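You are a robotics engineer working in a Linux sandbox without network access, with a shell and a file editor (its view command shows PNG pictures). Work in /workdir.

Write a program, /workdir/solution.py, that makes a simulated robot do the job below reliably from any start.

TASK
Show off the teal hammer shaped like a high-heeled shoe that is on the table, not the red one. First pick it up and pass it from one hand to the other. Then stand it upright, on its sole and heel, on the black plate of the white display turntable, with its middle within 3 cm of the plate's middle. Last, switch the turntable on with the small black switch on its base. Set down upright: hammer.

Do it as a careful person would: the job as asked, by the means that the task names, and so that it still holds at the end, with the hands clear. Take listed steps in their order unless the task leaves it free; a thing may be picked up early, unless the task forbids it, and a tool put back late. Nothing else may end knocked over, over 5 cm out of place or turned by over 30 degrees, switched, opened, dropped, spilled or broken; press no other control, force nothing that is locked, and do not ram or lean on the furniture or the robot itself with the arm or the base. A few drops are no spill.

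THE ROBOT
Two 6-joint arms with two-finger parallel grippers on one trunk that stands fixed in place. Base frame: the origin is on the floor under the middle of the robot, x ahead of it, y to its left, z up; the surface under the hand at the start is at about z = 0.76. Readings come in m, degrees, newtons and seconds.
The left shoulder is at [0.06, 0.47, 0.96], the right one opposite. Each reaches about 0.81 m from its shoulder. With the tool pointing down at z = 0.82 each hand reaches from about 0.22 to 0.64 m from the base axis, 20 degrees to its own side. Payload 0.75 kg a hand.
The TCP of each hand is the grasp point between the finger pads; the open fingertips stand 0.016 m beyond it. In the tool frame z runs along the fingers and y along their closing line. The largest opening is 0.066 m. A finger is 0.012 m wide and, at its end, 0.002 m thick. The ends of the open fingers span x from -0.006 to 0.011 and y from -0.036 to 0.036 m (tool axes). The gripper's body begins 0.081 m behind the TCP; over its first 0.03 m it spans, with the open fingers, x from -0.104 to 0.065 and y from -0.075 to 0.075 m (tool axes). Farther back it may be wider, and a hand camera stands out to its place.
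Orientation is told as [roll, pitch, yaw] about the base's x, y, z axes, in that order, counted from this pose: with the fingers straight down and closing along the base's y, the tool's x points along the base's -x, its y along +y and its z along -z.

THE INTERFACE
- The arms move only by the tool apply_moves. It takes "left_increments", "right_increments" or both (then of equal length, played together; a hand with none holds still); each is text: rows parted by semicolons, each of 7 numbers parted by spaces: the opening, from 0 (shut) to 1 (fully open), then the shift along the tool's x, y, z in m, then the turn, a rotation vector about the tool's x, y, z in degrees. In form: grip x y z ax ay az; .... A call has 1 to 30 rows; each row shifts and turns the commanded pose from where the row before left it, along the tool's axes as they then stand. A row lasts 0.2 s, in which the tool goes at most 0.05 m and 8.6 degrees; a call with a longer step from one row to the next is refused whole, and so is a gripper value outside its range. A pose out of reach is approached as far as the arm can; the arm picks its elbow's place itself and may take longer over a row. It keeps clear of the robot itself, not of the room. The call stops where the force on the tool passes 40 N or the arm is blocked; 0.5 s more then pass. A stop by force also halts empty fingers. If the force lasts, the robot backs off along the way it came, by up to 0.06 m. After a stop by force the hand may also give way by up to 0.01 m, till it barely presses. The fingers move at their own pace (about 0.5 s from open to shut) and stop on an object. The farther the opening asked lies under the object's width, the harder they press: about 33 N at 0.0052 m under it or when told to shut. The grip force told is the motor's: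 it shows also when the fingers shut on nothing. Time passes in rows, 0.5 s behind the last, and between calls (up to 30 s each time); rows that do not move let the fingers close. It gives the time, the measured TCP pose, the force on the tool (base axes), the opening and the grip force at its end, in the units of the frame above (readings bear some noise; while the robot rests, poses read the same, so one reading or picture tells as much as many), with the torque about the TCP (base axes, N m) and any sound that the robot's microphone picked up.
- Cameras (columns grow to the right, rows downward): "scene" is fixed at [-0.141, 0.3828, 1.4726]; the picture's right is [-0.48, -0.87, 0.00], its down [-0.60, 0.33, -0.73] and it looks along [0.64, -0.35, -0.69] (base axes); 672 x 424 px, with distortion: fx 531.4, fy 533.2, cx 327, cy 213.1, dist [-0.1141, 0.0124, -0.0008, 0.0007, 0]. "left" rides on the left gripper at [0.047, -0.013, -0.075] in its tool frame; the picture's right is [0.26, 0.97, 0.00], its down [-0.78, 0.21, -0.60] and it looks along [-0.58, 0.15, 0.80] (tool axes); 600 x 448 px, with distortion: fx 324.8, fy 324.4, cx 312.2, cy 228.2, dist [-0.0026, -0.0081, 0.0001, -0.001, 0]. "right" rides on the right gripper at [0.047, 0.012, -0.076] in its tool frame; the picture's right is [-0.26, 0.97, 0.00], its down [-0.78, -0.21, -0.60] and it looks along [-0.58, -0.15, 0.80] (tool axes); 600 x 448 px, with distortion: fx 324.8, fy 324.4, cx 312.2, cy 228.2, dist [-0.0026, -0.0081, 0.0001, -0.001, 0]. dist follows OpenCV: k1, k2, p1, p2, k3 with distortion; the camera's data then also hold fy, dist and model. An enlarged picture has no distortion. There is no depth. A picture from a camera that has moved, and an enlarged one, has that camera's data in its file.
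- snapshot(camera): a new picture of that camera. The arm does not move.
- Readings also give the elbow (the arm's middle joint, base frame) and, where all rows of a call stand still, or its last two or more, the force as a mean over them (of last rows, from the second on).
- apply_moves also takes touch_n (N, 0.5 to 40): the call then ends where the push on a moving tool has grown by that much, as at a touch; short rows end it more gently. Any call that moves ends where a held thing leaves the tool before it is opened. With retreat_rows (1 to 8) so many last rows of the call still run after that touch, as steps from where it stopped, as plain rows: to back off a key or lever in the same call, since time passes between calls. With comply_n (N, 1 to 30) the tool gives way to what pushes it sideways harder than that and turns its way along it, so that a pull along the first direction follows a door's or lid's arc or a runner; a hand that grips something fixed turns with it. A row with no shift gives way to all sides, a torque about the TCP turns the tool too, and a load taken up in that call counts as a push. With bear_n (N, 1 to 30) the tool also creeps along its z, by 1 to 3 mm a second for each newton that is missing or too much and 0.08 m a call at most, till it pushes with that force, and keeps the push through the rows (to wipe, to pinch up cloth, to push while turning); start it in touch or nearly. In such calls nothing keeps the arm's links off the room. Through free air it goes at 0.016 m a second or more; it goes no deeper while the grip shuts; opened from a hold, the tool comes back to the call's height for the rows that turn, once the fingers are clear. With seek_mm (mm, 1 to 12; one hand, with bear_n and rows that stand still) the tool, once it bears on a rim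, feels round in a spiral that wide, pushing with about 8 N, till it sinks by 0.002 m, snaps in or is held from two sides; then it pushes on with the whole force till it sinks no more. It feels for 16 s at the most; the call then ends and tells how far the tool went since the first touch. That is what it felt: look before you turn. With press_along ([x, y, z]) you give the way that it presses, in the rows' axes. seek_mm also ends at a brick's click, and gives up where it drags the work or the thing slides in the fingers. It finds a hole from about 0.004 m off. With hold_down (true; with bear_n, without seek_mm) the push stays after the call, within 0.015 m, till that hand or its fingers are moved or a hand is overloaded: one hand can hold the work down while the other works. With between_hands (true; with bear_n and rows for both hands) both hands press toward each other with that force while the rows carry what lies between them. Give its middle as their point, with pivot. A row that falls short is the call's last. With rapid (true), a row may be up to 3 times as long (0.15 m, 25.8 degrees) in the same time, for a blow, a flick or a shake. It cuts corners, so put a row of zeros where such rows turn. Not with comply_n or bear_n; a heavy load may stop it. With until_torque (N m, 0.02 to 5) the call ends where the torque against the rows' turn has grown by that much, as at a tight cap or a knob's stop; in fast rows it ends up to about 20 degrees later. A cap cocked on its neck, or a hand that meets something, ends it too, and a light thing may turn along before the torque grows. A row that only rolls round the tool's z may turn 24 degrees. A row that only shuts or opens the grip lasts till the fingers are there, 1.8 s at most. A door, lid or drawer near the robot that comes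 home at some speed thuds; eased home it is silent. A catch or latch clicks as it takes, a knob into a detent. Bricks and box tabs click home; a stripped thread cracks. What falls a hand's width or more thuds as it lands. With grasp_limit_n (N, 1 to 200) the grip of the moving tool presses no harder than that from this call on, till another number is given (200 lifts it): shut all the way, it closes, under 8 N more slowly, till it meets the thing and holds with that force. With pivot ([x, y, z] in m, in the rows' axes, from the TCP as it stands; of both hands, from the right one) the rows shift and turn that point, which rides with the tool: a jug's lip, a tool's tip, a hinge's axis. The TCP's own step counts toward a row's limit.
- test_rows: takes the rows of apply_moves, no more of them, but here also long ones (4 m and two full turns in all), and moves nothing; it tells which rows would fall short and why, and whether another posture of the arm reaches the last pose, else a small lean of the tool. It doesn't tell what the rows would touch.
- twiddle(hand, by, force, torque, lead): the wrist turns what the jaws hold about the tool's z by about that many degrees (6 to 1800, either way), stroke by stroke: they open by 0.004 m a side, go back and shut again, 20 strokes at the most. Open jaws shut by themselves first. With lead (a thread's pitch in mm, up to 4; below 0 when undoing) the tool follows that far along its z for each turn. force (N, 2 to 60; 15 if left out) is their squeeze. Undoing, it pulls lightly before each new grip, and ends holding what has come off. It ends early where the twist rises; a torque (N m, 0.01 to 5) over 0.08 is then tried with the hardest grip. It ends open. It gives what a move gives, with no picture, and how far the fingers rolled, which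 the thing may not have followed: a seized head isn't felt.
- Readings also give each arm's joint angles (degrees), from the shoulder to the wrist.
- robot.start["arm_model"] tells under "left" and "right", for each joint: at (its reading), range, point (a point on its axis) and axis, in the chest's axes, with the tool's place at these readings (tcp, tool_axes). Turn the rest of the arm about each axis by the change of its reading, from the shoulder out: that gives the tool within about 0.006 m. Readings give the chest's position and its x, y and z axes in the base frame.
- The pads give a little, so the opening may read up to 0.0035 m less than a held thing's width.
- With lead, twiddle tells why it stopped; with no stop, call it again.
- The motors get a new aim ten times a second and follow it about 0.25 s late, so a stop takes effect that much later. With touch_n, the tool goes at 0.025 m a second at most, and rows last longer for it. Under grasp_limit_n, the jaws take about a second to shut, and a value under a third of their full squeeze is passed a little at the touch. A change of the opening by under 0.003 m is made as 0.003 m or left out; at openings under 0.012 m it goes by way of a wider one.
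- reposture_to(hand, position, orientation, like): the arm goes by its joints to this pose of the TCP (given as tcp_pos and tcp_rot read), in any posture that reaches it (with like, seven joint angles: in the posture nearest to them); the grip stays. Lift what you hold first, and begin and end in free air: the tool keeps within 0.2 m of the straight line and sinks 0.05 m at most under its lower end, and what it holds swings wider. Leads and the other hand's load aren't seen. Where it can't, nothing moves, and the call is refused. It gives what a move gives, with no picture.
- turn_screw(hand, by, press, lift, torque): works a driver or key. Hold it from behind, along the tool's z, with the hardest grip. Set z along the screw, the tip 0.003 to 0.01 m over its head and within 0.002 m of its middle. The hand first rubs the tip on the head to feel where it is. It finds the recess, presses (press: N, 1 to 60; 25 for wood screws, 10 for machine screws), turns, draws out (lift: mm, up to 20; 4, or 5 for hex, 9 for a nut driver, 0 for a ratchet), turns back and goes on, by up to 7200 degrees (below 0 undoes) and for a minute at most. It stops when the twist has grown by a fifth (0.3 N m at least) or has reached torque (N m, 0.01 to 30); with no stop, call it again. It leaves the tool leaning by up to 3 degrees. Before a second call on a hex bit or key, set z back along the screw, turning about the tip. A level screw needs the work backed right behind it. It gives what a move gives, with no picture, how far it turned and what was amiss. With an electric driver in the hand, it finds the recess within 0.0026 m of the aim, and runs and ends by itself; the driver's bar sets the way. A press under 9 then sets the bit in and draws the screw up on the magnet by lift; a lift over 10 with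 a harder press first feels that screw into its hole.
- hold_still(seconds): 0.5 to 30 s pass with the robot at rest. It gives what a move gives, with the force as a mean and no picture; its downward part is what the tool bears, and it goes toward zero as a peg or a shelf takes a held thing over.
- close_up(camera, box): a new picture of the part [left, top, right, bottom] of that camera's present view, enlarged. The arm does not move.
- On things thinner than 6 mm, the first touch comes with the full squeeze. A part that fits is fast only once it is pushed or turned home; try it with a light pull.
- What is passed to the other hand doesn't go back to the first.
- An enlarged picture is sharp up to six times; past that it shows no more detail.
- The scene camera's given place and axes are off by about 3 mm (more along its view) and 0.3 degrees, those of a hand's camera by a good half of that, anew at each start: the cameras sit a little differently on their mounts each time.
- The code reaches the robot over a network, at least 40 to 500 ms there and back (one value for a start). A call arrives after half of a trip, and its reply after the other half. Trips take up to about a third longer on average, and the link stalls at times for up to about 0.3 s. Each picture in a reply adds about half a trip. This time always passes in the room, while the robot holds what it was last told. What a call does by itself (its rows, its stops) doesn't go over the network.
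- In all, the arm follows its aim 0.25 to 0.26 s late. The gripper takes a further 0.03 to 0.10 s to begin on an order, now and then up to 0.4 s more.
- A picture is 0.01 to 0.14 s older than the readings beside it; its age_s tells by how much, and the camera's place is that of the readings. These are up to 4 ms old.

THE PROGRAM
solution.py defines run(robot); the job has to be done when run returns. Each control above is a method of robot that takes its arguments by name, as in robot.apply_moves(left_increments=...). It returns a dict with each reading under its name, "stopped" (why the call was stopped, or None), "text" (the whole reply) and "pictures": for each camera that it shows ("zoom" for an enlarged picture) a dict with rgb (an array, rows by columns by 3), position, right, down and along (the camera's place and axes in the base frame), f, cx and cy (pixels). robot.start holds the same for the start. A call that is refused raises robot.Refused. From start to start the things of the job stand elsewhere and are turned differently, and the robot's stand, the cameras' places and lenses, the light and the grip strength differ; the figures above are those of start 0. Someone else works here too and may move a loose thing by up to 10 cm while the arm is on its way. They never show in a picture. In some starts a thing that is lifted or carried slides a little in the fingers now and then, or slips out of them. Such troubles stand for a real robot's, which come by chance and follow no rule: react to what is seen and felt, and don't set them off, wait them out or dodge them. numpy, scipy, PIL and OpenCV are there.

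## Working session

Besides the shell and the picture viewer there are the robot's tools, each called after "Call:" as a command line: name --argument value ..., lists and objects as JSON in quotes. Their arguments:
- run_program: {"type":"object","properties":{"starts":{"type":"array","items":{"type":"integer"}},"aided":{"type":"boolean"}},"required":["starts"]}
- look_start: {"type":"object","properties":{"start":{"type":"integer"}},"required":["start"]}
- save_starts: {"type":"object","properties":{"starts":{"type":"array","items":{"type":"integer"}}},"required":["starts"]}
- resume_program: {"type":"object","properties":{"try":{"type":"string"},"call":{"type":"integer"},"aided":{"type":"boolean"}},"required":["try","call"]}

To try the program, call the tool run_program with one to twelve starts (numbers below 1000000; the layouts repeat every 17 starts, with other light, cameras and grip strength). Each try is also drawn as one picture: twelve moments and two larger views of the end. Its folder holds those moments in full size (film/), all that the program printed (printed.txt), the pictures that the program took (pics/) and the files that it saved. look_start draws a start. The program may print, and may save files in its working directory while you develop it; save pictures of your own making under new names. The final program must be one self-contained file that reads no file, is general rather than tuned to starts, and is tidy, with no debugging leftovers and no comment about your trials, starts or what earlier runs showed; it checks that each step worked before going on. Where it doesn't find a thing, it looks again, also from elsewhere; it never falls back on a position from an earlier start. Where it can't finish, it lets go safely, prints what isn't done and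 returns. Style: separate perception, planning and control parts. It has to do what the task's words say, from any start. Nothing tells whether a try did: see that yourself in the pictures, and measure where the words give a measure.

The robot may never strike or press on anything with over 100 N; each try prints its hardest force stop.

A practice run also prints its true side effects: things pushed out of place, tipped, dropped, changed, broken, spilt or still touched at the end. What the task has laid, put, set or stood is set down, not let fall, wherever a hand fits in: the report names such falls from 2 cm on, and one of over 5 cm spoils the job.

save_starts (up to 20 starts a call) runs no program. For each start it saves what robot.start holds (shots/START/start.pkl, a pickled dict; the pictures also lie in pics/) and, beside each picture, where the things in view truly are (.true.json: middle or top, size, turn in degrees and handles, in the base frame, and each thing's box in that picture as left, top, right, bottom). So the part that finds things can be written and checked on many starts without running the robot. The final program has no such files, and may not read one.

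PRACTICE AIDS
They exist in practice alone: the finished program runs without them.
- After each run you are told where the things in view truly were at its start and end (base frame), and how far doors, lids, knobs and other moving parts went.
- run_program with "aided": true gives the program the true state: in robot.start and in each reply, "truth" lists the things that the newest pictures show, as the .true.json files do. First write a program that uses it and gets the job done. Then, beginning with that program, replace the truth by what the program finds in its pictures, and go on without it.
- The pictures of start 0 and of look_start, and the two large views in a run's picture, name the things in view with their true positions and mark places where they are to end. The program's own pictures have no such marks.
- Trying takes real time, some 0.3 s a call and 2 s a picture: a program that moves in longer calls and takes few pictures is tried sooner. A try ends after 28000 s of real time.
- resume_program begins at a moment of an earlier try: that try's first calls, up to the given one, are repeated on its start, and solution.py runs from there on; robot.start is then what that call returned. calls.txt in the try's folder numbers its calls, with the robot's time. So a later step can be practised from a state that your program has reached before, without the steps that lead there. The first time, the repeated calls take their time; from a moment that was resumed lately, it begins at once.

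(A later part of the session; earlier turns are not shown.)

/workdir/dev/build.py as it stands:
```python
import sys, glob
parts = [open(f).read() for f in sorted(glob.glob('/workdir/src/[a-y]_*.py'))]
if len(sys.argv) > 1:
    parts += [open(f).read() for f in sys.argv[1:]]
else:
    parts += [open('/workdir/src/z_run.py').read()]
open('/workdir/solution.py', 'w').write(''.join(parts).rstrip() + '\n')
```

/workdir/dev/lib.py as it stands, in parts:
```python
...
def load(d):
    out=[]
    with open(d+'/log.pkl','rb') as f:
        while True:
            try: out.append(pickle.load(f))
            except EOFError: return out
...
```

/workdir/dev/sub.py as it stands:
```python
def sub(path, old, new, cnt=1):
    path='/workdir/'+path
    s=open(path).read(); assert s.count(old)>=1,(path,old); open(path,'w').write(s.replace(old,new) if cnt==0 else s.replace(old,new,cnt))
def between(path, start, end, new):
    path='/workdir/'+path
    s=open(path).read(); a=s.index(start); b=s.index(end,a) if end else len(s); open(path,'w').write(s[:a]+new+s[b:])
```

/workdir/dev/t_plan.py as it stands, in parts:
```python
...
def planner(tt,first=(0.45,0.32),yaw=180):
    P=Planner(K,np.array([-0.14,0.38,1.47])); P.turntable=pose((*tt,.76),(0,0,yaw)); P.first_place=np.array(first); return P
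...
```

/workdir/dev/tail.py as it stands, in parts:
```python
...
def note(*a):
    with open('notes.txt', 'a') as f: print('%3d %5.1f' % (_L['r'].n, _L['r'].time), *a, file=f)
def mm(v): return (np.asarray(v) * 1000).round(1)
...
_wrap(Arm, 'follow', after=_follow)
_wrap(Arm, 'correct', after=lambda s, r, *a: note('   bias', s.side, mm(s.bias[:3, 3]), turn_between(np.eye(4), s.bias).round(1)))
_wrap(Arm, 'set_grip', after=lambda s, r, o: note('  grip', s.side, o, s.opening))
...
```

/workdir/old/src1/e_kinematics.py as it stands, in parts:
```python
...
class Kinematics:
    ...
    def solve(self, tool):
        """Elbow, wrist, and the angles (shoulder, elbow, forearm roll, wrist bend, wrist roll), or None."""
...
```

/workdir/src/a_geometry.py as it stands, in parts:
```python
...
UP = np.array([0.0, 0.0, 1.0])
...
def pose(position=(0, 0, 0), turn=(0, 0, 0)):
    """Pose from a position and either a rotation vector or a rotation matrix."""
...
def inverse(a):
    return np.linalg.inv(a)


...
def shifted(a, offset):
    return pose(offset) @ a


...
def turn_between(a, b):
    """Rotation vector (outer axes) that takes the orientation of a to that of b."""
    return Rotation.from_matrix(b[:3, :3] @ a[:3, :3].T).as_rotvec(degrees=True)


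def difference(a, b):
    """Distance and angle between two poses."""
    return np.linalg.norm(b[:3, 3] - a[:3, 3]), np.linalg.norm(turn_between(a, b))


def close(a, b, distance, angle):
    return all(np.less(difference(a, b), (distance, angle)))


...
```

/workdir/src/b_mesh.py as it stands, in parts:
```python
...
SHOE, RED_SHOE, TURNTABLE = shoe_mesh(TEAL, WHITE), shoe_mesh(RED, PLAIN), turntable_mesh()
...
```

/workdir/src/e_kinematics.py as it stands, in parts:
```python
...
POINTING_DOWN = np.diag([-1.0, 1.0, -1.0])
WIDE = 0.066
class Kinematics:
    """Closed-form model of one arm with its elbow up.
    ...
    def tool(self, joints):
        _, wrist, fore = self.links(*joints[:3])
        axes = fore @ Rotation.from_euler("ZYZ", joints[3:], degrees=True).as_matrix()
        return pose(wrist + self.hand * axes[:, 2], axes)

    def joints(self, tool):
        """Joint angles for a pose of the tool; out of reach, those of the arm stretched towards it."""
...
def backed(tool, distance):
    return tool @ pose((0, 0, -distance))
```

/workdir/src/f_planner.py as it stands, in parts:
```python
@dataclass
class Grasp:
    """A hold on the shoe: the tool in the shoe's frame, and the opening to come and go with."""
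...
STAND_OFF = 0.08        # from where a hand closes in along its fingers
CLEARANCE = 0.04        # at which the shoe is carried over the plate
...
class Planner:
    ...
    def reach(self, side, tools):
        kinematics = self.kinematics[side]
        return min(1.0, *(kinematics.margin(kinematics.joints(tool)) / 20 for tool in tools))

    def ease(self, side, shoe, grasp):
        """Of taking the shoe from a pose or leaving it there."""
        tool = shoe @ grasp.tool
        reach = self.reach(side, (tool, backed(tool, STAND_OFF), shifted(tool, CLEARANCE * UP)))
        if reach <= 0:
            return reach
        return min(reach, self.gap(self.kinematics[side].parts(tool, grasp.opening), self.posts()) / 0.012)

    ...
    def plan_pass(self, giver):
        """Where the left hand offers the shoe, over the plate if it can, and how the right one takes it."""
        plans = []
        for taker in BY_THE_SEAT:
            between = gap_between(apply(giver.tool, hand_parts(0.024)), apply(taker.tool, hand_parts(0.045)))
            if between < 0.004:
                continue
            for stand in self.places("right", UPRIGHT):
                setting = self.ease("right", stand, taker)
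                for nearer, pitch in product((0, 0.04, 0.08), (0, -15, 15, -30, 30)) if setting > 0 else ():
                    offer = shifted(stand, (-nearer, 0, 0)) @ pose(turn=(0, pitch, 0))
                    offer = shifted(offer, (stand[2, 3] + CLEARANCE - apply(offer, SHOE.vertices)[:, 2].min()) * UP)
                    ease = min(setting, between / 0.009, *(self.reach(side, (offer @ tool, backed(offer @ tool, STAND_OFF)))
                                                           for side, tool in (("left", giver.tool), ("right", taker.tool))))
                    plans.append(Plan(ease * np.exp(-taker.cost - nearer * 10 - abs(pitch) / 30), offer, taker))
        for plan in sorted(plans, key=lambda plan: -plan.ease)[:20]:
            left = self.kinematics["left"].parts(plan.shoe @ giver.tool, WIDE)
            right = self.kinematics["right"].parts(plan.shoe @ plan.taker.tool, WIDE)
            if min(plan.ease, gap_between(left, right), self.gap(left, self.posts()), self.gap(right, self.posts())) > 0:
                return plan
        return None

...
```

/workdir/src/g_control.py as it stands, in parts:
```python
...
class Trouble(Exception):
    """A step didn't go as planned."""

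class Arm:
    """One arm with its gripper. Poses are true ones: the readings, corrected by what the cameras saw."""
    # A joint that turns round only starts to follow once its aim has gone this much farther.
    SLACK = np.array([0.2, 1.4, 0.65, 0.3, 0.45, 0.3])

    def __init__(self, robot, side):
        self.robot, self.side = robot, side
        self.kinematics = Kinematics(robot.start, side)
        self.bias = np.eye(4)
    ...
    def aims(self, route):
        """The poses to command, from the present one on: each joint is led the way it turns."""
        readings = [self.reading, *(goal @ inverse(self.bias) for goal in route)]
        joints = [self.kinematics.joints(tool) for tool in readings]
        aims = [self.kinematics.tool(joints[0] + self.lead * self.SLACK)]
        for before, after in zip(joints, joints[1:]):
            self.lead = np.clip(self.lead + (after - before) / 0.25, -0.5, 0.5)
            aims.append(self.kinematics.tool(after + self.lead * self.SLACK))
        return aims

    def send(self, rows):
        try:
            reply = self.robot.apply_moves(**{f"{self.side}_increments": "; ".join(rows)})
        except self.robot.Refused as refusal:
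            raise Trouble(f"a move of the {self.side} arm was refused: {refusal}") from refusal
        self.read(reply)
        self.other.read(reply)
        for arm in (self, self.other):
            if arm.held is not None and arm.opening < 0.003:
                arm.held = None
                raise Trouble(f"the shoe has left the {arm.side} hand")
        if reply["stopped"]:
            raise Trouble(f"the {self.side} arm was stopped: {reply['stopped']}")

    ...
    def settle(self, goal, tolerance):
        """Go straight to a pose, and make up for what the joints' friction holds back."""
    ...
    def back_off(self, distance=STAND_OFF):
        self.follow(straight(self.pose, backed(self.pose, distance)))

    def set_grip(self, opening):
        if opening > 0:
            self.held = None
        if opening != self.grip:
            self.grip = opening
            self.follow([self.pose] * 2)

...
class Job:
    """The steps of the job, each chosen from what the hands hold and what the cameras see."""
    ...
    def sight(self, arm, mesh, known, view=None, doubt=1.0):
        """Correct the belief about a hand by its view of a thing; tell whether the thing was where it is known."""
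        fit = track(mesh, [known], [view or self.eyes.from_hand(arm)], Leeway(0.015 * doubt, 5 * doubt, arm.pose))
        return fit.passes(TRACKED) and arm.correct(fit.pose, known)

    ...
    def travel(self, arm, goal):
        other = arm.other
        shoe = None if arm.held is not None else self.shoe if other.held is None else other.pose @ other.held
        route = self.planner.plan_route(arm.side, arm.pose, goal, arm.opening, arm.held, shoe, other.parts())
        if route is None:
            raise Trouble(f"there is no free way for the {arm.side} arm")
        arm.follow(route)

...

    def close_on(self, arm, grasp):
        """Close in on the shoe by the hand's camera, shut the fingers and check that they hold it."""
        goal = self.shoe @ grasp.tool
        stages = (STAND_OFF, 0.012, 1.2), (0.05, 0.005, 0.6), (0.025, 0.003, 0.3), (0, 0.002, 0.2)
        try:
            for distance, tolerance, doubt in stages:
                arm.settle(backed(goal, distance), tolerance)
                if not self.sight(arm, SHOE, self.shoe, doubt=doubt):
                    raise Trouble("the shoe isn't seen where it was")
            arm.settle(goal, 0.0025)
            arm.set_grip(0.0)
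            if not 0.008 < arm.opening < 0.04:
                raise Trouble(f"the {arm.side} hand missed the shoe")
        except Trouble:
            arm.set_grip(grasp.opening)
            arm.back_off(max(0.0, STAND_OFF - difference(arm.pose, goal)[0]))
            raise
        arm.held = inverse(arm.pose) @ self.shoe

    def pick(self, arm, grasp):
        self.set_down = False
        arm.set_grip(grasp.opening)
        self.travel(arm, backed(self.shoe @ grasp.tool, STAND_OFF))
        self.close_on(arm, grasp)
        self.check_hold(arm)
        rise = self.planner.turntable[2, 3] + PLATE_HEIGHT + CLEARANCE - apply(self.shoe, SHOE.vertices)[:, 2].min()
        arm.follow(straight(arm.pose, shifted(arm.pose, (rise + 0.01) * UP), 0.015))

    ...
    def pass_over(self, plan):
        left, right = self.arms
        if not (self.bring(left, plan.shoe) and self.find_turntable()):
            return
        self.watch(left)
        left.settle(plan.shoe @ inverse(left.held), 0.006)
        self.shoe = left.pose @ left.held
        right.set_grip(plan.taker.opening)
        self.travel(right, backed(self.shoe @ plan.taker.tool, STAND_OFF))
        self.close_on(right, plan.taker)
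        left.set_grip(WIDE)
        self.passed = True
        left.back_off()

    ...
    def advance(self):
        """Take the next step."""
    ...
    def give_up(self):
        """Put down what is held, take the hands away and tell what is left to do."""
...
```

View /workdir/dev/o.png

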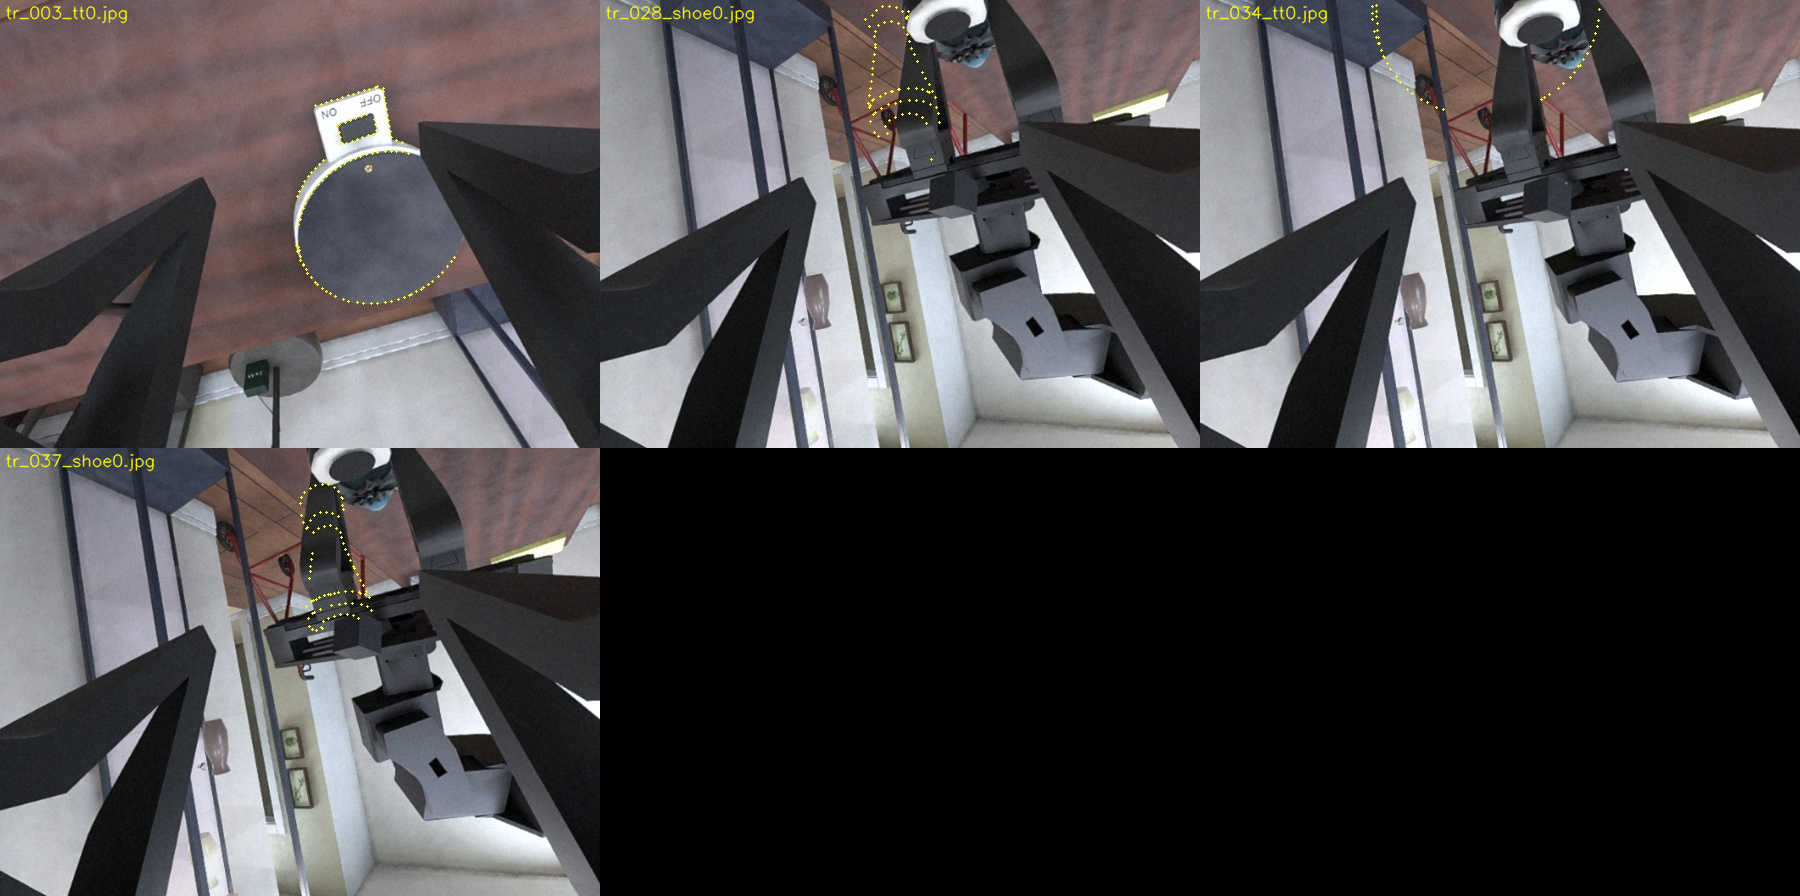

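```bash
cd /workdir && cat > dev/biasfit.py <<'E'
import sys,re; sys.path.insert(0,'/workdir/dev')
from lib import *
def data(d):
    L=load(d); out={'left':[],'right':[]}
    K={k:Kinematics(L[0][3],k) for k in out}
    for l in open(d+'/notes.txt'):
        w=l.split()
        if len(w)>3 and w[2]=='track': last=w[3]; cam=None
        if len(w)>3 and w[2]=='bias':
            n=int(w[0]); side=w[3]
            if not (L[n][1]=='snapshot' and L[n][2]['camera']==side): continue
            a,b=[np.array([float(x) for x in g.split()]) for g in re.findall(r'\[(.*?)\]',l)]
            r=next(x[3] for x in L[n::-1] if f'{side}_tcp_pos' in x[3])
            R=pose(r[f'{side}_tcp_pos'],Rotation.from_euler('xyz',r[f'{side}_tcp_rot'],degrees=True).as_matrix()@POINTING_DOWN)
            e=(n,last,R,R@pose(a/1000,b))
            if out[side] and out[side][-1][1]==last and n-out[side][-1][0]<6: out[side][-1]=e
            else: out[side].append(e)
    return K,out
def delta(a,b): return np.concatenate([b[:3,3]-a[:3,3],turn_between(a,b)])
def H(K,R):
    q=K.joints(R); T=K.tool(q)
    J=np.array([delta(T,K.tool(q+0.1*e))*10 for e in np.eye(6)]).T
    A=np.zeros((6,6));A[:3,:3]=A[3:,3:]=R[:3,:3]
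    return np.hstack([J,np.eye(6)[:,:3],A])
if __name__=='__main__':
    D=[(d,*data(d)) for d in sorted(glob.glob('runs/01[0-9]_*')) if os.path.exists(d+'/notes.txt') and 'start4' not in d or '013' in d]
    pickle.dump([(d,[(s,[(n,w,H(K[s],R),delta(R,T),K[s].joints(R)) for n,w,R,T in o[s]]) for s in o]) for d,K,o in D],open('dev/bias.pkl','wb'))
    for d,K,o in D[:9]:
        for s in o:
            for n,w,R,T in o[s][:4]: print(d[5:],s[0],n,w,K[s].joints(R).round(0),'dq',(K[s].joints(T)-K[s].joints(R)).round(1),'base',(delta(R,T)*[1e3,1e3,1e3,1,1,1]).round(1))
E
python3 dev/biasfit.py 2>&1 | cut -c1-170 | tail -42
```

```text
010_start0 r 51 tt [56. 58. 47. -6. 41.  4.] dq [-0.9 -0.9  1.2  2.2 -1.7  2.3] base [ 4.1 -2.   4.5  3.2  2.  -3.2]
011_start6 l 49 shoe [ -42.   38.   95.   30.   80. -148.] dq [ 0.1 -1.3  1.8 -0.3 -2.7  1.9] base [-1.8  0.  -2.2 -2.1  0.6 -2.1]
012_start1 l 17 shoe [-18.  54.  70.  -8.  82. -14.] dq [-0.3  0.9 -2.3 -1.   3.3  0.1] base [-1.  -5.7  5.5 -0.5  2.2 -0.2]
012_start1 l 109 tt [-35.  49.  46. -28.  75. -94.] dq [-0.4  2.6 -4.9 -0.5  4.2 -1.6] base [-2.4 -6.4  1.7  0.5  2.3 -0.8]
012_start1 l 129 tt [-64.  48.  76.  33.  46. -85.] dq [ 0.3  1.2 -1.7 -3.2  2.5  2.5] base [-2.9  2.6 -6.1  1.7  2.4  0.9]
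012_start1 r 3 tt [57. 52. 37.  0. 92. 57.] dq [ 1.  -3.   5.4 -1.2 -4.   0.8] base [-7.  -0.6  0.2  0.8 -1.9  0.2]
012_start1 r 32 shoe [ 39.  40.  71.  41.  43. -65.] dq [ 0.3 -1.3  1.  -0.8 -0.8  0.4] base [-2.4 -1.2  6.2 -0.1 -1.1 -0.2]
012_start1 r 46 shoe [ 40.  44.  69.  44.  41. -68.] dq [ 0.6 -0.2 -1.7 -3.9  1.4  4.2] base [-0.6  1.7  6.4 -1.5  0.  -0.2]
012_start1 r 64 shoe [ 40.  45.  69.  45.  41. -69.] dq [ 0.8 -0.3 -1.5 -4.8  0.9  5.9] base [-1.1  1.6  5.4 -1.9  0.4 -1.1]
012_start2 l 15 shoe [-20.  45.  89.  -7.  76. -14.] dq [ 0.4  0.  -0.  -2.8 -1.  -0.5] base [ 1.8 -7.8 -0.8 -1.9 -0.3  2.9]
012_start2 l 160 tt [-25.  46.  53. -28.  85. -80.] dq [ 0.5 -0.2  0.4 -2.7 -1.5 -0.3] base [ 3.3 -5.2  4.  -2.7  0.2  1.9]
012_start2 l 179 tt [-57.  36.  97.  40.  38. -84.] dq [ 0.7  0.1  0.  -3.5 -1.2  0.5] base [-2.4 -0.5 -4.2 -2.1  2.1  2.2]
012_start2 r 3 tt [58. 58. 26. -0. 97. 58.] dq [-1.1 -0.1  0.   1.6  1.9  1.3] base [ 0.8 -8.3  1.  -0.7  2.3 -2.2]
012_start2 r 28 shoe [ 56.  53.  49.   4.  35. -10.] dq [-0.9  2.6 -4.5  1.1  5.3  2.3] base [ 6.3 -2.8 -9.4 -1.4  4.2 -2.4]
012_start2 r 42 shoe [ 56.  52.  52.   5.  32. -11.] dq [-0.9  3.3 -6.3  0.3  7.3  3.3] base [ 8.2 -2.4 -8.3 -2.2  4.6 -2.8]
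012_start2 r 62 shoe [ 55.  52.  53.   9.  30. -14.] dq [-0.9  3.6 -7.1 -0.2  8.2  4. ] base [ 8.4 -1.2 -8.  -2.4  5.1 -2.6]
012_start3 l 17 shoe [-17.  57.  66.  -8.  87.  -7.] dq [-0.1 -1.   1.6 -0.6 -0.8 -7.1] base [-4.4 -1.6  1.5  3.  -0.   6.5]
012_start3 l 46 tt [-30.  51.  46. -30.  84. -80.] dq [-0.3 -2.1  4.  -0.9 -2.5 -5.9] base [-7.3 -1.1 -0.1  0.7  2.8  6.3]
012_start3 l 65 tt [-60.  43.  86.  35.  44. -77.] dq [-0.5 -0.1  0.4 -1.2  0.2 -6.3] base [-7.  -0.1 -2.5 -2.7  0.8  6. ]
012_start3 r 3 tt [ 65.  54.  25.   0. 102.  65.] dq [ 1.  -0.   1.1 -3.4  1.   3.5] base [-0.5 -6.5 -5.  -3.2 -2.3 -3.1]
012_start3 r 33 shoe [ 51.  52.  54.  14.  38. -21.] dq [ 1.6  1.5 -2.2 -7.3  1.2  9.3] base [-0.5  4.1 -7.3 -2.2 -0.2 -3.7]
012_start5 l 15 shoe [-31.  49.  80. -13.  78. -23.] dq [ 0.2 -1.1  1.9 -1.6 -1.2 -0.5] base [-5.8 -1.2  1.7 -0.9  0.2  1.9]
012_start5 l 44 tt [-30.  53.  41. -29.  88. -86.] dq [ 0.1 -1.4  2.5 -1.5 -1.5  0.1] base [-4.  -1.6  2.3 -1.3  0.5  0.9]
012_start5 l 65 tt [-60.  42.  87.  35.  43. -83.] dq [ 0.2 -0.8  1.3 -2.3 -0.7  0.5] base [-6.1  3.9 -1.6 -0.9  1.7  0.9]
012_start5 r 3 tt [ 64.  53.  19.  -0. 109.  64.] dq [ 1.3  1.1 -2.5 -1.8  0.2 -0.9] base [-3.6  7.6  1.7  0.3 -2.   1.6]
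012_start5 r 31 shoe [ 51.  53.  52.  11.  41. -12.] dq [ 1.8  0.3 -0.5 -4.7 -0.8  1.2] base [-6.   8.5 -0.3 -1.7 -3.6  1.9]
012_start7 l 16 shoe [-23.  60.  55.  -7.  87. -22.] dq [ 0.7 -2.   3.6 -1.7 -3.6  2.5] base [-1.9  0.3 -0.3 -3.  -1.3 -0.4]
012_start7 l 54 tt [ -36.   59.   29.  -22.   87. -109.] dq [ 0.6 -3.3  6.1 -2.2 -4.4  3. ] base [-2.2  0.8  3.  -2.9 -0.8 -0.4]
012_start7 l 72 tt [-58.  54.  64.  31.  53. -76.] dq [ 0.2 -1.9  3.  -2.9 -2.9  2.4] base [-9.   0.3 -0.3 -1.8  2.  -1.7]
012_start7 r 3 tt [61. 35. 49.  0. 97. 61.] dq [ 0.4 -1.9  1.7  1.1 -2.7  3.6] base [-5.6  4.7  7.1  3.1 -0.3 -3.1]
012_start7 r 39 shoe [ 45.  51.  55.  19.  48. -38.] dq [ 0.6 -1.4  3.7  3.7 -6.5 -0. ] base [-3.1 10.   2.6  4.6 -0.6 -2.7]
013_start11 l 17 shoe [-17.  53.  73. -11.  82. -16.] dq [ 0.3 -0.1  0.1  1.6  1.7  2.2] base [-3.4  8.4  2.2  0.5  1.2 -2.8]
013_start11 l 41 tt [ -34.   47.   53.  -30.   67. -109.] dq [ 0.5 -0.4  1.7  0.4  0.8  4. ] base [-4.   9.5 -7.2  1.1 -0.6 -3.4]
013_start11 l 47 tt [ -34.   47.   53.  -30.   67. -109.] dq [ 0.4 -0.   1.   0.7  1.3  3.7] base [-3.6  8.8 -7.4  1.4 -0.4 -3.5]
013_start11 l 70 tt [-63.  48.  75.  30.  47. -85.] dq [ 0.8  0.2 -0.  -0.   1.7  4.3] base [ 4.6 10.4 -2.5  3.6  0.3 -2.4]
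013_start11 r 3 tt [57. 49. 41. -0. 90. 56.] dq [-0.5 -0.8  1.5  2.9 -2.  -0.7] base [-3.3  4.4 -0.7  2.7  1.7  0.1]
013_start11 r 34 shoe [ 44.  51.  58.  27.  45. -52.] dq [-0.   0.4 -2.1  1.2  1.4  1.1] base [ 0.8  6.6  9.3  1.4  1.2 -0.7]
013_start12 l 17 shoe [-23.  55.  63.  -4.  72. -19.] dq [ 0.   1.  -2.9 -0.5  1.3 -3.3] base [ 8.  -5.3  3.9 -0.1 -0.3  3.5]
013_start12 l 51 tt [ -46.   50.   40.   -9.   83. -124.] dq [ 0.5  3.2 -5.7 -1.4  2.4 -3.1] base [ 7.7 -7.7  0.9 -1.   1.5  3.1]
013_start12 l 73 tt [-64.  49.  73.  31.  50. -80.] dq [ 0.9  1.5 -2.8 -2.8  0.8 -0. ] base [ 5.8 -5.3 -2.5 -1.6  1.6  2.7]
013_start12 r 3 tt [57. 52. 36.  0. 93. 57.] dq [-1.1  0.8 -1.7 -0.5  3.3 -3.2] base [  6.5 -11.6   1.1  -2.3   1.    2.1]
013_start12 r 38 shoe [ 43.  42.  79.  61.  32. -84.] dq [-0.6  0.5 -2.3 -4.5  0.9  4.3] base [ 9.9 -1.8  3.2 -1.1 -0.1 -0.5]
```

```bash
cd /workdir && cat > dev/biasfit2.py <<'E'
import pickle,numpy as np
from scipy.optimize import minimize
np.set_printoptions(precision=2,suppress=True,linewidth=160)
D=pickle.load(open('dev/bias.pkl','rb'))
seqs=[(d,s,e) for d,x in D for s,e in x if len(e)>1 and '011' not in d]
def errs(pred):
    out=[]
    for d,s,e in seqs:
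        st=None;qprev=None
        for n,w,H,dl,q in e:
            p,st2=pred(st,H,dl)
            if st is not None and np.abs(q-qprev).max()>20: out.append(dl-p)
            st=st2;qprev=q
    o=np.array(out); a=np.linalg.norm(o[:,:3],axis=1)*1000;b=np.linalg.norm(o[:,3:],axis=1)
    return len(o),np.sqrt((a**2).mean()).round(1),a.max().round(1),np.sqrt((b**2).mean()).round(2),b.max().round(1)
print('zero',errs(lambda st,H,dl:(0,1)))
print('tool',errs(lambda st,H,dl:(0 if st is None else H[:,9:]@st,H[:,9:].T@dl)))
print('base',errs(lambda st,H,dl:(0 if st is None else st,dl)))
def kal(sig,keep=0):
    def pred(st,H,dl):
        x=np.zeros(15) if st is None else st.copy()
        if not keep: x[9:]=0
        P=sig**2; p=H@x
        return p,x+P*(H.T@np.linalg.solve((H*P)@H.T,dl-p))
    return pred
def mk(v): v=np.exp(v); return np.concatenate([v[:6],[v[6]/1000]*3,[v[7]/1000]*3,[v[8]]*3])
v0=np.log([.6,.6,.8,2,2,2.5,4,2,.7])
print('joint',errs(kal(mk(v0))),errs(kal(mk(v0),1)))
f=lambda v:(lambda e:e[1]+2*e[3])(errs(kal(mk(v),1)))+0.1*np.sum((v-v0)**2)
r=minimize(f,v0,method='Powell',options=dict(maxfev=500));print(np.exp(r.x),errs(kal(mk(r.x),1)))
for d,s,e in seqs:
    if 'start4' in d: print(d,s,[(n,(dl*[1e3,1e3,1e3,1,1,1]).round(1)) for n,w,H,dl,q in e][:2])
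E
python3 dev/biasfit2.py
```

```text
zero (38, np.float64(8.4), np.float64(12.6), np.float64(3.83), np.float64(6.9))
tool (38, np.float64(9.0), np.float64(17.2), np.float64(3.01), np.float64(5.8))
base (38, np.float64(7.9), np.float64(13.3), np.float64(2.47), np.float64(4.6))
joint (38, np.float64(6.0), np.float64(11.0), np.float64(1.72), np.float64(3.8)) (38, np.float64(6.2), np.float64(11.5), np.float64(1.71), np.float64(3.8))
[0.86 0.6  0.69 2.   2.   2.5  5.65 2.   0.7 ] (38, np.float64(6.0), np.float64(11.6), np.float64(1.66), np.float64(3.8))
```

```bash
cd /workdir && python3 - <<'E'
import sys; sys.path.insert(0,'/workdir/dev')
from sub import *
p='src/g_control.py'
between(p,'class Arm:','    def send(','''class Calibration:
    """Why a hand is not where it is read: offsets of the six joints, of the scene, and of the tool on the wrist."""
    SPREAD = np.array([0.8, 0.6, 0.7, 2.0, 2.0, 2.5] + [0.005] * 3 + [0.002] * 3 + [0.7] * 3)

    def __init__(self, kinematics, offsets=np.zeros(15)):
        self.kinematics, self.offsets = kinematics, offsets
        self.of_joints, self.of_scene, self.of_tool = offsets[:6], offsets[6:9], pose(offsets[9:12], offsets[12:])

    def true_pose(self, joints):
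        return shifted(self.kinematics.tool(joints + self.of_joints), self.of_scene) @ self.of_tool

    def joints_for(self, true):
        return self.kinematics.joints(shifted(true @ inverse(self.of_tool), -self.of_scene)) - self.of_joints

    def explaining(self, joints, true):
        """The most likely change of the offsets that puts the hand at a true pose."""
        def miss(offsets):
            tool = Calibration(self.kinematics, offsets).true_pose(joints)
            return np.concatenate([tool[:3, 3] - true[:3, 3], turn_between(true, tool)])

        offsets = self.offsets
        for _ in range(3):
            slopes = np.array([miss(offsets + 0.01 * step) - miss(offsets) for step in np.diag(self.SPREAD)]).T / 0.01
            offsets = offsets - self.SPREAD * (np.linalg.pinv(slopes) @ miss(offsets))
        return Calibration(self.kinematics, offsets)


class Arm:
    """One arm with its gripper. Poses are true ones: the readings, corrected by what the cameras saw."""
    # A joint that turns round only starts to follow once its aim has gone this much farther.
    SLACK = np.array([0.2, 1.4, 0.65, 0.3, 0.45, 0.3])

    def __init__(self, robot, side):
        self.robot, self.side = robot, side
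        self.kinematics = Kinematics(robot.start, side)
        self.calibration = Calibration(self.kinematics)
        self.grip = WIDE
        self.held = None        # the shoe's pose in the tool's frame
        self.other = None
        self.lead = np.zeros(6)
        self.read(robot.start)

    def read(self, reply):
        axes = Rotation.from_euler("xyz", reply[f"{self.side}_tcp_rot"], degrees=True).as_matrix() @ POINTING_DOWN
        self.reading = pose(reply[f"{self.side}_tcp_pos"], axes)
        self.joints = self.kinematics.joints(self.reading)
        self.opening = reply[f"{self.side}_opening"]

    @property
    def pose(self):
        return self.calibration.true_pose(self.joints)

    def parts(self):
        return self.kinematics.parts(self.pose, self.opening)

    def correct(self, believed, true):
        """Shift the belief about the hand so that a thing comes to lie at its true pose, if that is credible."""
        tool = true @ inverse(believed) @ self.pose
        credible = close(self.reading, tool, 0.035, 15)
        if credible:
            self.calibration = self.calibration.explaining(self.joints, tool)
        return credible

    def aims(self, route):
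        """The poses to command, from the present one on: each joint is led the way it turns."""
        joints = [self.joints, *map(self.calibration.joints_for, route)]
        aims = [self.kinematics.tool(self.joints + self.lead * self.SLACK)]
        for before, after in zip(joints, joints[1:]):
            self.lead = np.clip(self.lead + (after - before) / 0.25, -0.5, 0.5)
            aims.append(self.kinematics.tool(after + self.lead * self.SLACK))
        return aims

''')
between(p,'    def close_on(','    def pick(','''    def close_on(self, arm, grasp):
        """Go to the shoe, close in by the hand's camera, shut the fingers and check that they hold it."""
        goal = self.shoe @ grasp.tool
        arm.set_grip(grasp.opening)
        self.travel(arm, before(goal))
        stages = (before(goal), 0.012, 1.3), (backed(goal, 0.05), 0.005, 0.6), (backed(goal, 0.025), 0.003, 0.3)
        try:
            for stage, tolerance, doubt in (*stages, (goal, 0.002, 0.2)):
                arm.settle(stage, tolerance)
                if not self.sight(arm, SHOE, self.shoe, doubt=doubt):
                    raise Trouble("the shoe isn't seen where it was")
            arm.settle(goal, 0.0025)
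            arm.set_grip(0.0)
            if not 0.008 < arm.opening < 0.04:
                raise Trouble(f"the {arm.side} hand missed the shoe")
        except Trouble:
            arm.set_grip(grasp.opening)
            arm.back_off(max(0.0, STAND_OFF - difference(arm.pose, goal)[0]))
            arm.calibration = Calibration(arm.kinematics, arm.calibration.offsets / 2)
            raise
        arm.held = inverse(arm.pose) @ self.shoe

''')
sub(p,'''        arm.set_grip(grasp.opening)
        self.travel(arm, backed(self.shoe @ grasp.tool, STAND_OFF))
        self.close_on(arm, grasp)''','        self.close_on(arm, grasp)')
sub(p,'''        right.set_grip(plan.taker.opening)
        self.travel(right, backed(self.shoe @ plan.taker.tool, STAND_OFF))
''','')
sub(p,'for before, after in zip(joints, joints[1:]):\n            self.lead = np.clip(self.lead + (after - before) / 0.25, -0.5, 0.5)\n            aims.append(self.kinematics.tool(after + self.lead * self.SLACK))',
 'for last, coming in zip(joints, joints[1:]):\n            self.lead = np.clip(self.lead + (coming - last) / 0.25, -0.5, 0.5)\n            aims.append(self.kinematics.tool(coming + self.lead * self.SLACK))')
sub(p,'before(goal)','viewpoint(goal)',0)
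sub(p,'''        stages = (viewpoint(goal), 0.012, 1.3), (backed(goal, 0.05), 0.005, 0.6), (backed(goal, 0.025), 0.003, 0.3)
        try:
            for stage, tolerance, doubt in (*stages, (goal, 0.002, 0.2)):''','''        stages = viewpoint(goal), backed(goal, 0.05), backed(goal, 0.025), goal
        try:
            for stage, tolerance, doubt in zip(stages, (0.012, 0.005, 0.003, 0.002), (1.3, 0.6, 0.3, 0.2)):''')
p='src/f_planner.py'
sub(p,'''@dataclass
class Plan:''','''def viewpoint(tool):
    """From where a hand first looks at what it is to take: farther back, and over to its camera's side."""
    return tool @ pose((0.025, 0, -STAND_OFF))


@dataclass
class Plan:''')
sub(p,'(tool, backed(tool, STAND_OFF), shifted(tool, CLEARANCE * UP))','(tool, backed(tool, STAND_OFF), viewpoint(tool), shifted(tool, CLEARANCE * UP))')
sub(p,'''                    ease = min(setting, between / 0.009, *(self.reach(side, (offer @ tool, backed(offer @ tool, STAND_OFF)))
                                                           for side, tool in (("left", giver.tool), ("right", taker.tool))))
''','''                    left, right = offer @ giver.tool, offer @ taker.tool
                    ease = min(setting, between / 0.009, self.reach("left", (left, backed(left, STAND_OFF))),
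                               self.reach("right", (right, viewpoint(right))))
''')
sub('dev/tail.py',"mm(s.bias[:3, 3]), turn_between(np.eye(4), s.bias).round(1))","mm((inverse(s.reading) @ s.pose)[:3, 3]), turn_between(np.eye(4), inverse(s.reading) @ s.pose).round(1))")
E
cat > dev/drop.py <<'E'
# test only: let the shoe fall once, tilted, then go on with the job
def _drop_setup(job, robot):
    rng = np.random.default_rng(int(abs(robot.start['left_tcp_pos'][0]) * 1e4 + abs(robot.start['pictures']['scene']['position'][0]) * 1e4))
    L = job.left
    while L.held is None:
        try: job.advance()
        except Trouble: pass
    S = L.pose @ L.held
    for k in range(200):
        roll = rng.choice([-1, 1]) * rng.uniform(30, 50); yaw = rng.uniform(-70, 100)
        G = pose((np.clip(S[0, 3], 0.38, 0.47), max(S[1, 3], job.planner.turntable[1, 3] + 0.22), 0.8), (0, 0, yaw)) @ pose(turn=(roll, 0, 0))
        if job.planner.reach('left', [G @ inverse(L.held), backed(G @ inverse(L.held), 0.08)]) > 0.2: break
    note('DROP', roll, yaw)
    job.travel(L, G @ inverse(L.held)); L.set_grip(WIDE); L.back_off()
def run(robot):
    job = Job(robot); _drop_setup(job, robot)
    for _ in range(14):
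        try: job.advance()
        except Trouble as trouble: print(f"Trouble: {trouble}.")
        if job.done: print('done'); return
    job.give_up()
E
python3 dev/build.py dev/drop.py dev/tail.py; python3 - <<'E'
import sys,time; sys.path.insert(0,'/workdir/dev')
from lib import *
s = pickle.load(open('shots/1/start.pkl','rb')); K=Kinematics(s,'right'); C=Calibration(K); q=np.array([40,50,30,20,45,-50.])
T=C.true_pose(q)@pose((.01,.02,-.01),(7,-5,3)); t=time.time(); C2=C.explaining(q,T); print(time.time()-t,C2.offsets,difference(C2.true_pose(q),T),C2.joints_for(T))
E
```

```text
0.008713483810424805 [ 0.5864  0.1211  0.6748 -0.7753 -6.5496  3.4031 -0.026  -0.0133 -0.0176  0.003   0.0041 -0.002   2.6252 -1.5047  0.2656] (np.float64(2.6043974236325945e-11), np.float64(1.2784915420785046e-11)) [ 40.  50.  30.  20.  45. -50.]
```

Call:
run_program --starts '[4,6,8,10]' --aided true

```text
start 4: the program ran to its end; ended at 124 s after 115 calls; force stops 0; side effects: none; picture: runs/014_start4/film.png
truly, at the start (base frame, m): shoe hammer middle [0.509, 0.363, 0.798], turned 0.0 degrees; turntable top top [0.47, 0.05, 0.801], turned 180.0 degrees; turntable switch middle [0.375, 0.051, 0.784], turned to -10.0 degrees (shut -10.0, open 10.0); turntable plate middle [0.47, 0.05, 0.797], turned to 0.0 degrees (shut 0.0, open 360.0); display turntable middle [0.45, 0.05, 0.776], turned 180.0 degrees; shoe hammer middle [0.488, -0.21, 0.798], turned 0.0 degrees
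truly, at the end (base frame, m): shoe hammer middle [0.477, 0.041, 0.839], turned -52.0 degrees; turntable top top [0.47, 0.051, 0.801], turned 48.0 degrees; turntable switch middle [0.375, 0.051, 0.784], turned to 10.0 degrees (shut -10.0, open 10.0); stock box lid middle [0.4, -0.476, 0.815], turned -89.0 degrees; shoe hammer middle [0.488, -0.21, 0.798], turned 0.0 degrees; stock box middle [0.4, -0.476, 0.79], turned -89.0 degrees; turntable plate middle [0.47, 0.051, 0.797], turned to 228.5 degrees (shut 0.0, open 360.0); display turntable middle [0.45, 0.051, 0.776], turned 179.0 degrees
truly, parts that move: turntable switch turns from -10 (shut) to 10 (open) degrees: -10 at the start, -10 to 10 on the way, 10 at the end; turntable plate turns from 0 (shut) to 360 (open) degrees: 0 at the start, -0.2 to 228.5 on the way, 228.5 at the end
done

start 6: the program ran to its end; ended at 144 s after 99 calls; force stops 0; side effects: none; picture: runs/014_start6/film.png
truly, at the start (base frame, m): shoe hammer middle [0.394, 0.372, 0.798], turned 0.0 degrees; turntable top top [0.47, 0.05, 0.801], turned 180.0 degrees; turntable switch middle [0.375, 0.051, 0.784], turned to -10.0 degrees (shut -10.0, open 10.0); turntable plate middle [0.47, 0.05, 0.797], turned to 0.0 degrees (shut 0.0, open 360.0); display turntable middle [0.45, 0.05, 0.776], turned 180.0 degrees; shoe hammer middle [0.326, -0.21, 0.798], turned 0.0 degrees; stock box lid middle [0.52, 0.745, 0.815], turned -98.0 degrees
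truly, at the end (base frame, m): shoe hammer middle [0.484, 0.051, 0.839], turned 1.0 degrees; turntable top top [0.469, 0.051, 0.801], turned 100.0 degrees; turntable switch middle [0.374, 0.051, 0.784], turned to 10.0 degrees (shut -10.0, open 10.0); shoe hammer middle [0.326, -0.21, 0.798], turned 0.0 degrees; stock box lid middle [0.4, -0.476, 0.815], turned -89.0 degrees; stock box middle [0.4, -0.476, 0.79], turned -89.0 degrees; turntable plate middle [0.469, 0.051, 0.797], turned to 280.9 degrees (shut 0.0, open 360.0); display turntable middle [0.449, 0.051, 0.776], turned 179.0 degrees
truly, parts that move: turntable switch turns from -10 (shut) to 10 (open) degrees: -10 at the start, -10 to 10 on the way, 10 at the end; turntable plate turns from 0 (shut) to 360 (open) degrees: 0 at the start, 0 to 280.9 on the way, 280.9 at the end
done

start 8: the program ran to its end; ended at 244 s after 194 calls; force stops 1, the hardest at 40 N; side effects: hammer shelf tipped; picture: runs/014_start8/film.png
truly, at the start (base frame, m): shoe hammer middle [0.369, 0.334, 0.798], turned 0.0 degrees; turntable top top [0.47, 0.05, 0.801], turned 180.0 degrees; turntable switch middle [0.375, 0.051, 0.784], turned to -10.0 degrees (shut -10.0, open 10.0); turntable plate middle [0.47, 0.05, 0.797], turned to 0.0 degrees (shut 0.0, open 360.0); display turntable middle [0.45, 0.05, 0.776], turned 180.0 degrees; shoe hammer middle [0.372, -0.21, 0.798], turned 0.0 degrees
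truly, at the end (base frame, m): shoe hammer middle [0.278, 0.191, 0.784], turned -51.0 degrees; turntable top top [0.47, 0.05, 0.801], turned 180.0 degrees; turntable switch middle [0.375, 0.051, 0.784], turned to -10.0 degrees (shut -10.0, open 10.0); shoe hammer middle [0.372, -0.21, 0.798], turned 0.0 degrees; stock box lid middle [0.4, -0.476, 0.815], turned -89.0 degrees; stock box middle [0.4, -0.476, 0.79], turned -89.0 degrees; turntable plate middle [0.47, 0.05, 0.797], turned to 0.0 degrees (shut 0.0, open 360.0); display turntable middle [0.45, 0.05, 0.776], turned 180.0 degrees
truly, parts that move: turntable switch turns from -10 (shut) to 10 (open) degrees: -10 at the start, -10 to -10 on the way, -10 at the end; turntable plate turns from 0 (shut) to 360 (open) degrees: 0 at the start, 0 to 0 on the way, 0 at the end
Trouble: the shoe isn't seen where it was.
Trouble: the shoe isn't seen where it was.
Trouble: the shoe isn't seen where it was.
Trouble: the shoe isn't seen where it was.
Trouble: the left arm was stopped: stopped in row 1 (left hand): the force on the tool passed its limit at 40 N (the readings are from after the stop); the commanded pose is now the measured one.
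Trouble: the shoe isn't seen where it was.
Trouble: no hand can take the shoe as it lies.
Trouble: no hand can take the shoe as it lies.
Trouble: no hand can take the shoe as it lies.
Trouble: no hand can take the shoe as it lies.
Trouble: no hand can take the shoe as it lies.
Trouble: no hand can take the shoe as it lies.
Trouble: no hand can take the shoe as it lies.
Trouble: no hand can take the shoe as it lies.
Not done: passing the shoe from hand to hand, standing it on the plate, switching the turntable on.

start 10: the program ran to its end; ended at 121 s after 101 calls; force stops 0; side effects: none; picture: runs/014_start10/film.png
truly, at the start (base frame, m): shoe hammer middle [0.424, 0.227, 0.798], turned 0.0 degrees; turntable top top [0.47, 0.05, 0.801], turned 180.0 degrees; turntable switch middle [0.375, 0.051, 0.784], turned to -10.0 degrees (shut -10.0, open 10.0); turntable plate middle [0.47, 0.05, 0.797], turned to 0.0 degrees (shut 0.0, open 360.0); display turntable middle [0.45, 0.05, 0.776], turned 180.0 degrees; shoe hammer middle [0.435, -0.281, 0.798], turned 0.0 degrees; stock box lid middle [0.52, 0.745, 0.815], turned -98.0 degrees
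truly, at the end (base frame, m): shoe hammer middle [0.467, 0.033, 0.839], turned -103.0 degrees; turntable top top [0.47, 0.051, 0.801], turned 58.0 degrees; turntable switch middle [0.375, 0.051, 0.784], turned to 10.0 degrees (shut -10.0, open 10.0); shoe hammer middle [0.435, -0.281, 0.798], turned 0.0 degrees; stock box lid middle [0.4, -0.476, 0.815], turned -89.0 degrees; stock box middle [0.4, -0.476, 0.79], turned -89.0 degrees; turntable plate middle [0.47, 0.051, 0.797], turned to 238.6 degrees (shut 0.0, open 360.0); display turntable middle [0.45, 0.051, 0.776], turned 179.0 degrees
truly, parts that move: turntable switch turns from -10 (shut) to 10 (open) degrees: -10 at the start, -10 to 10 on the way, 10 at the end; turntable plate turns from 0 (shut) to 360 (open) degrees: 0 at the start, 0 to 238.6 on the way, 238.6 at the end
solution.py:1405: UserWarning: Gimbal lock detected. Setting third angle to zero since it is not possible to uniquely determine all angles.
  if before: before(self, *a, **k)
done
```

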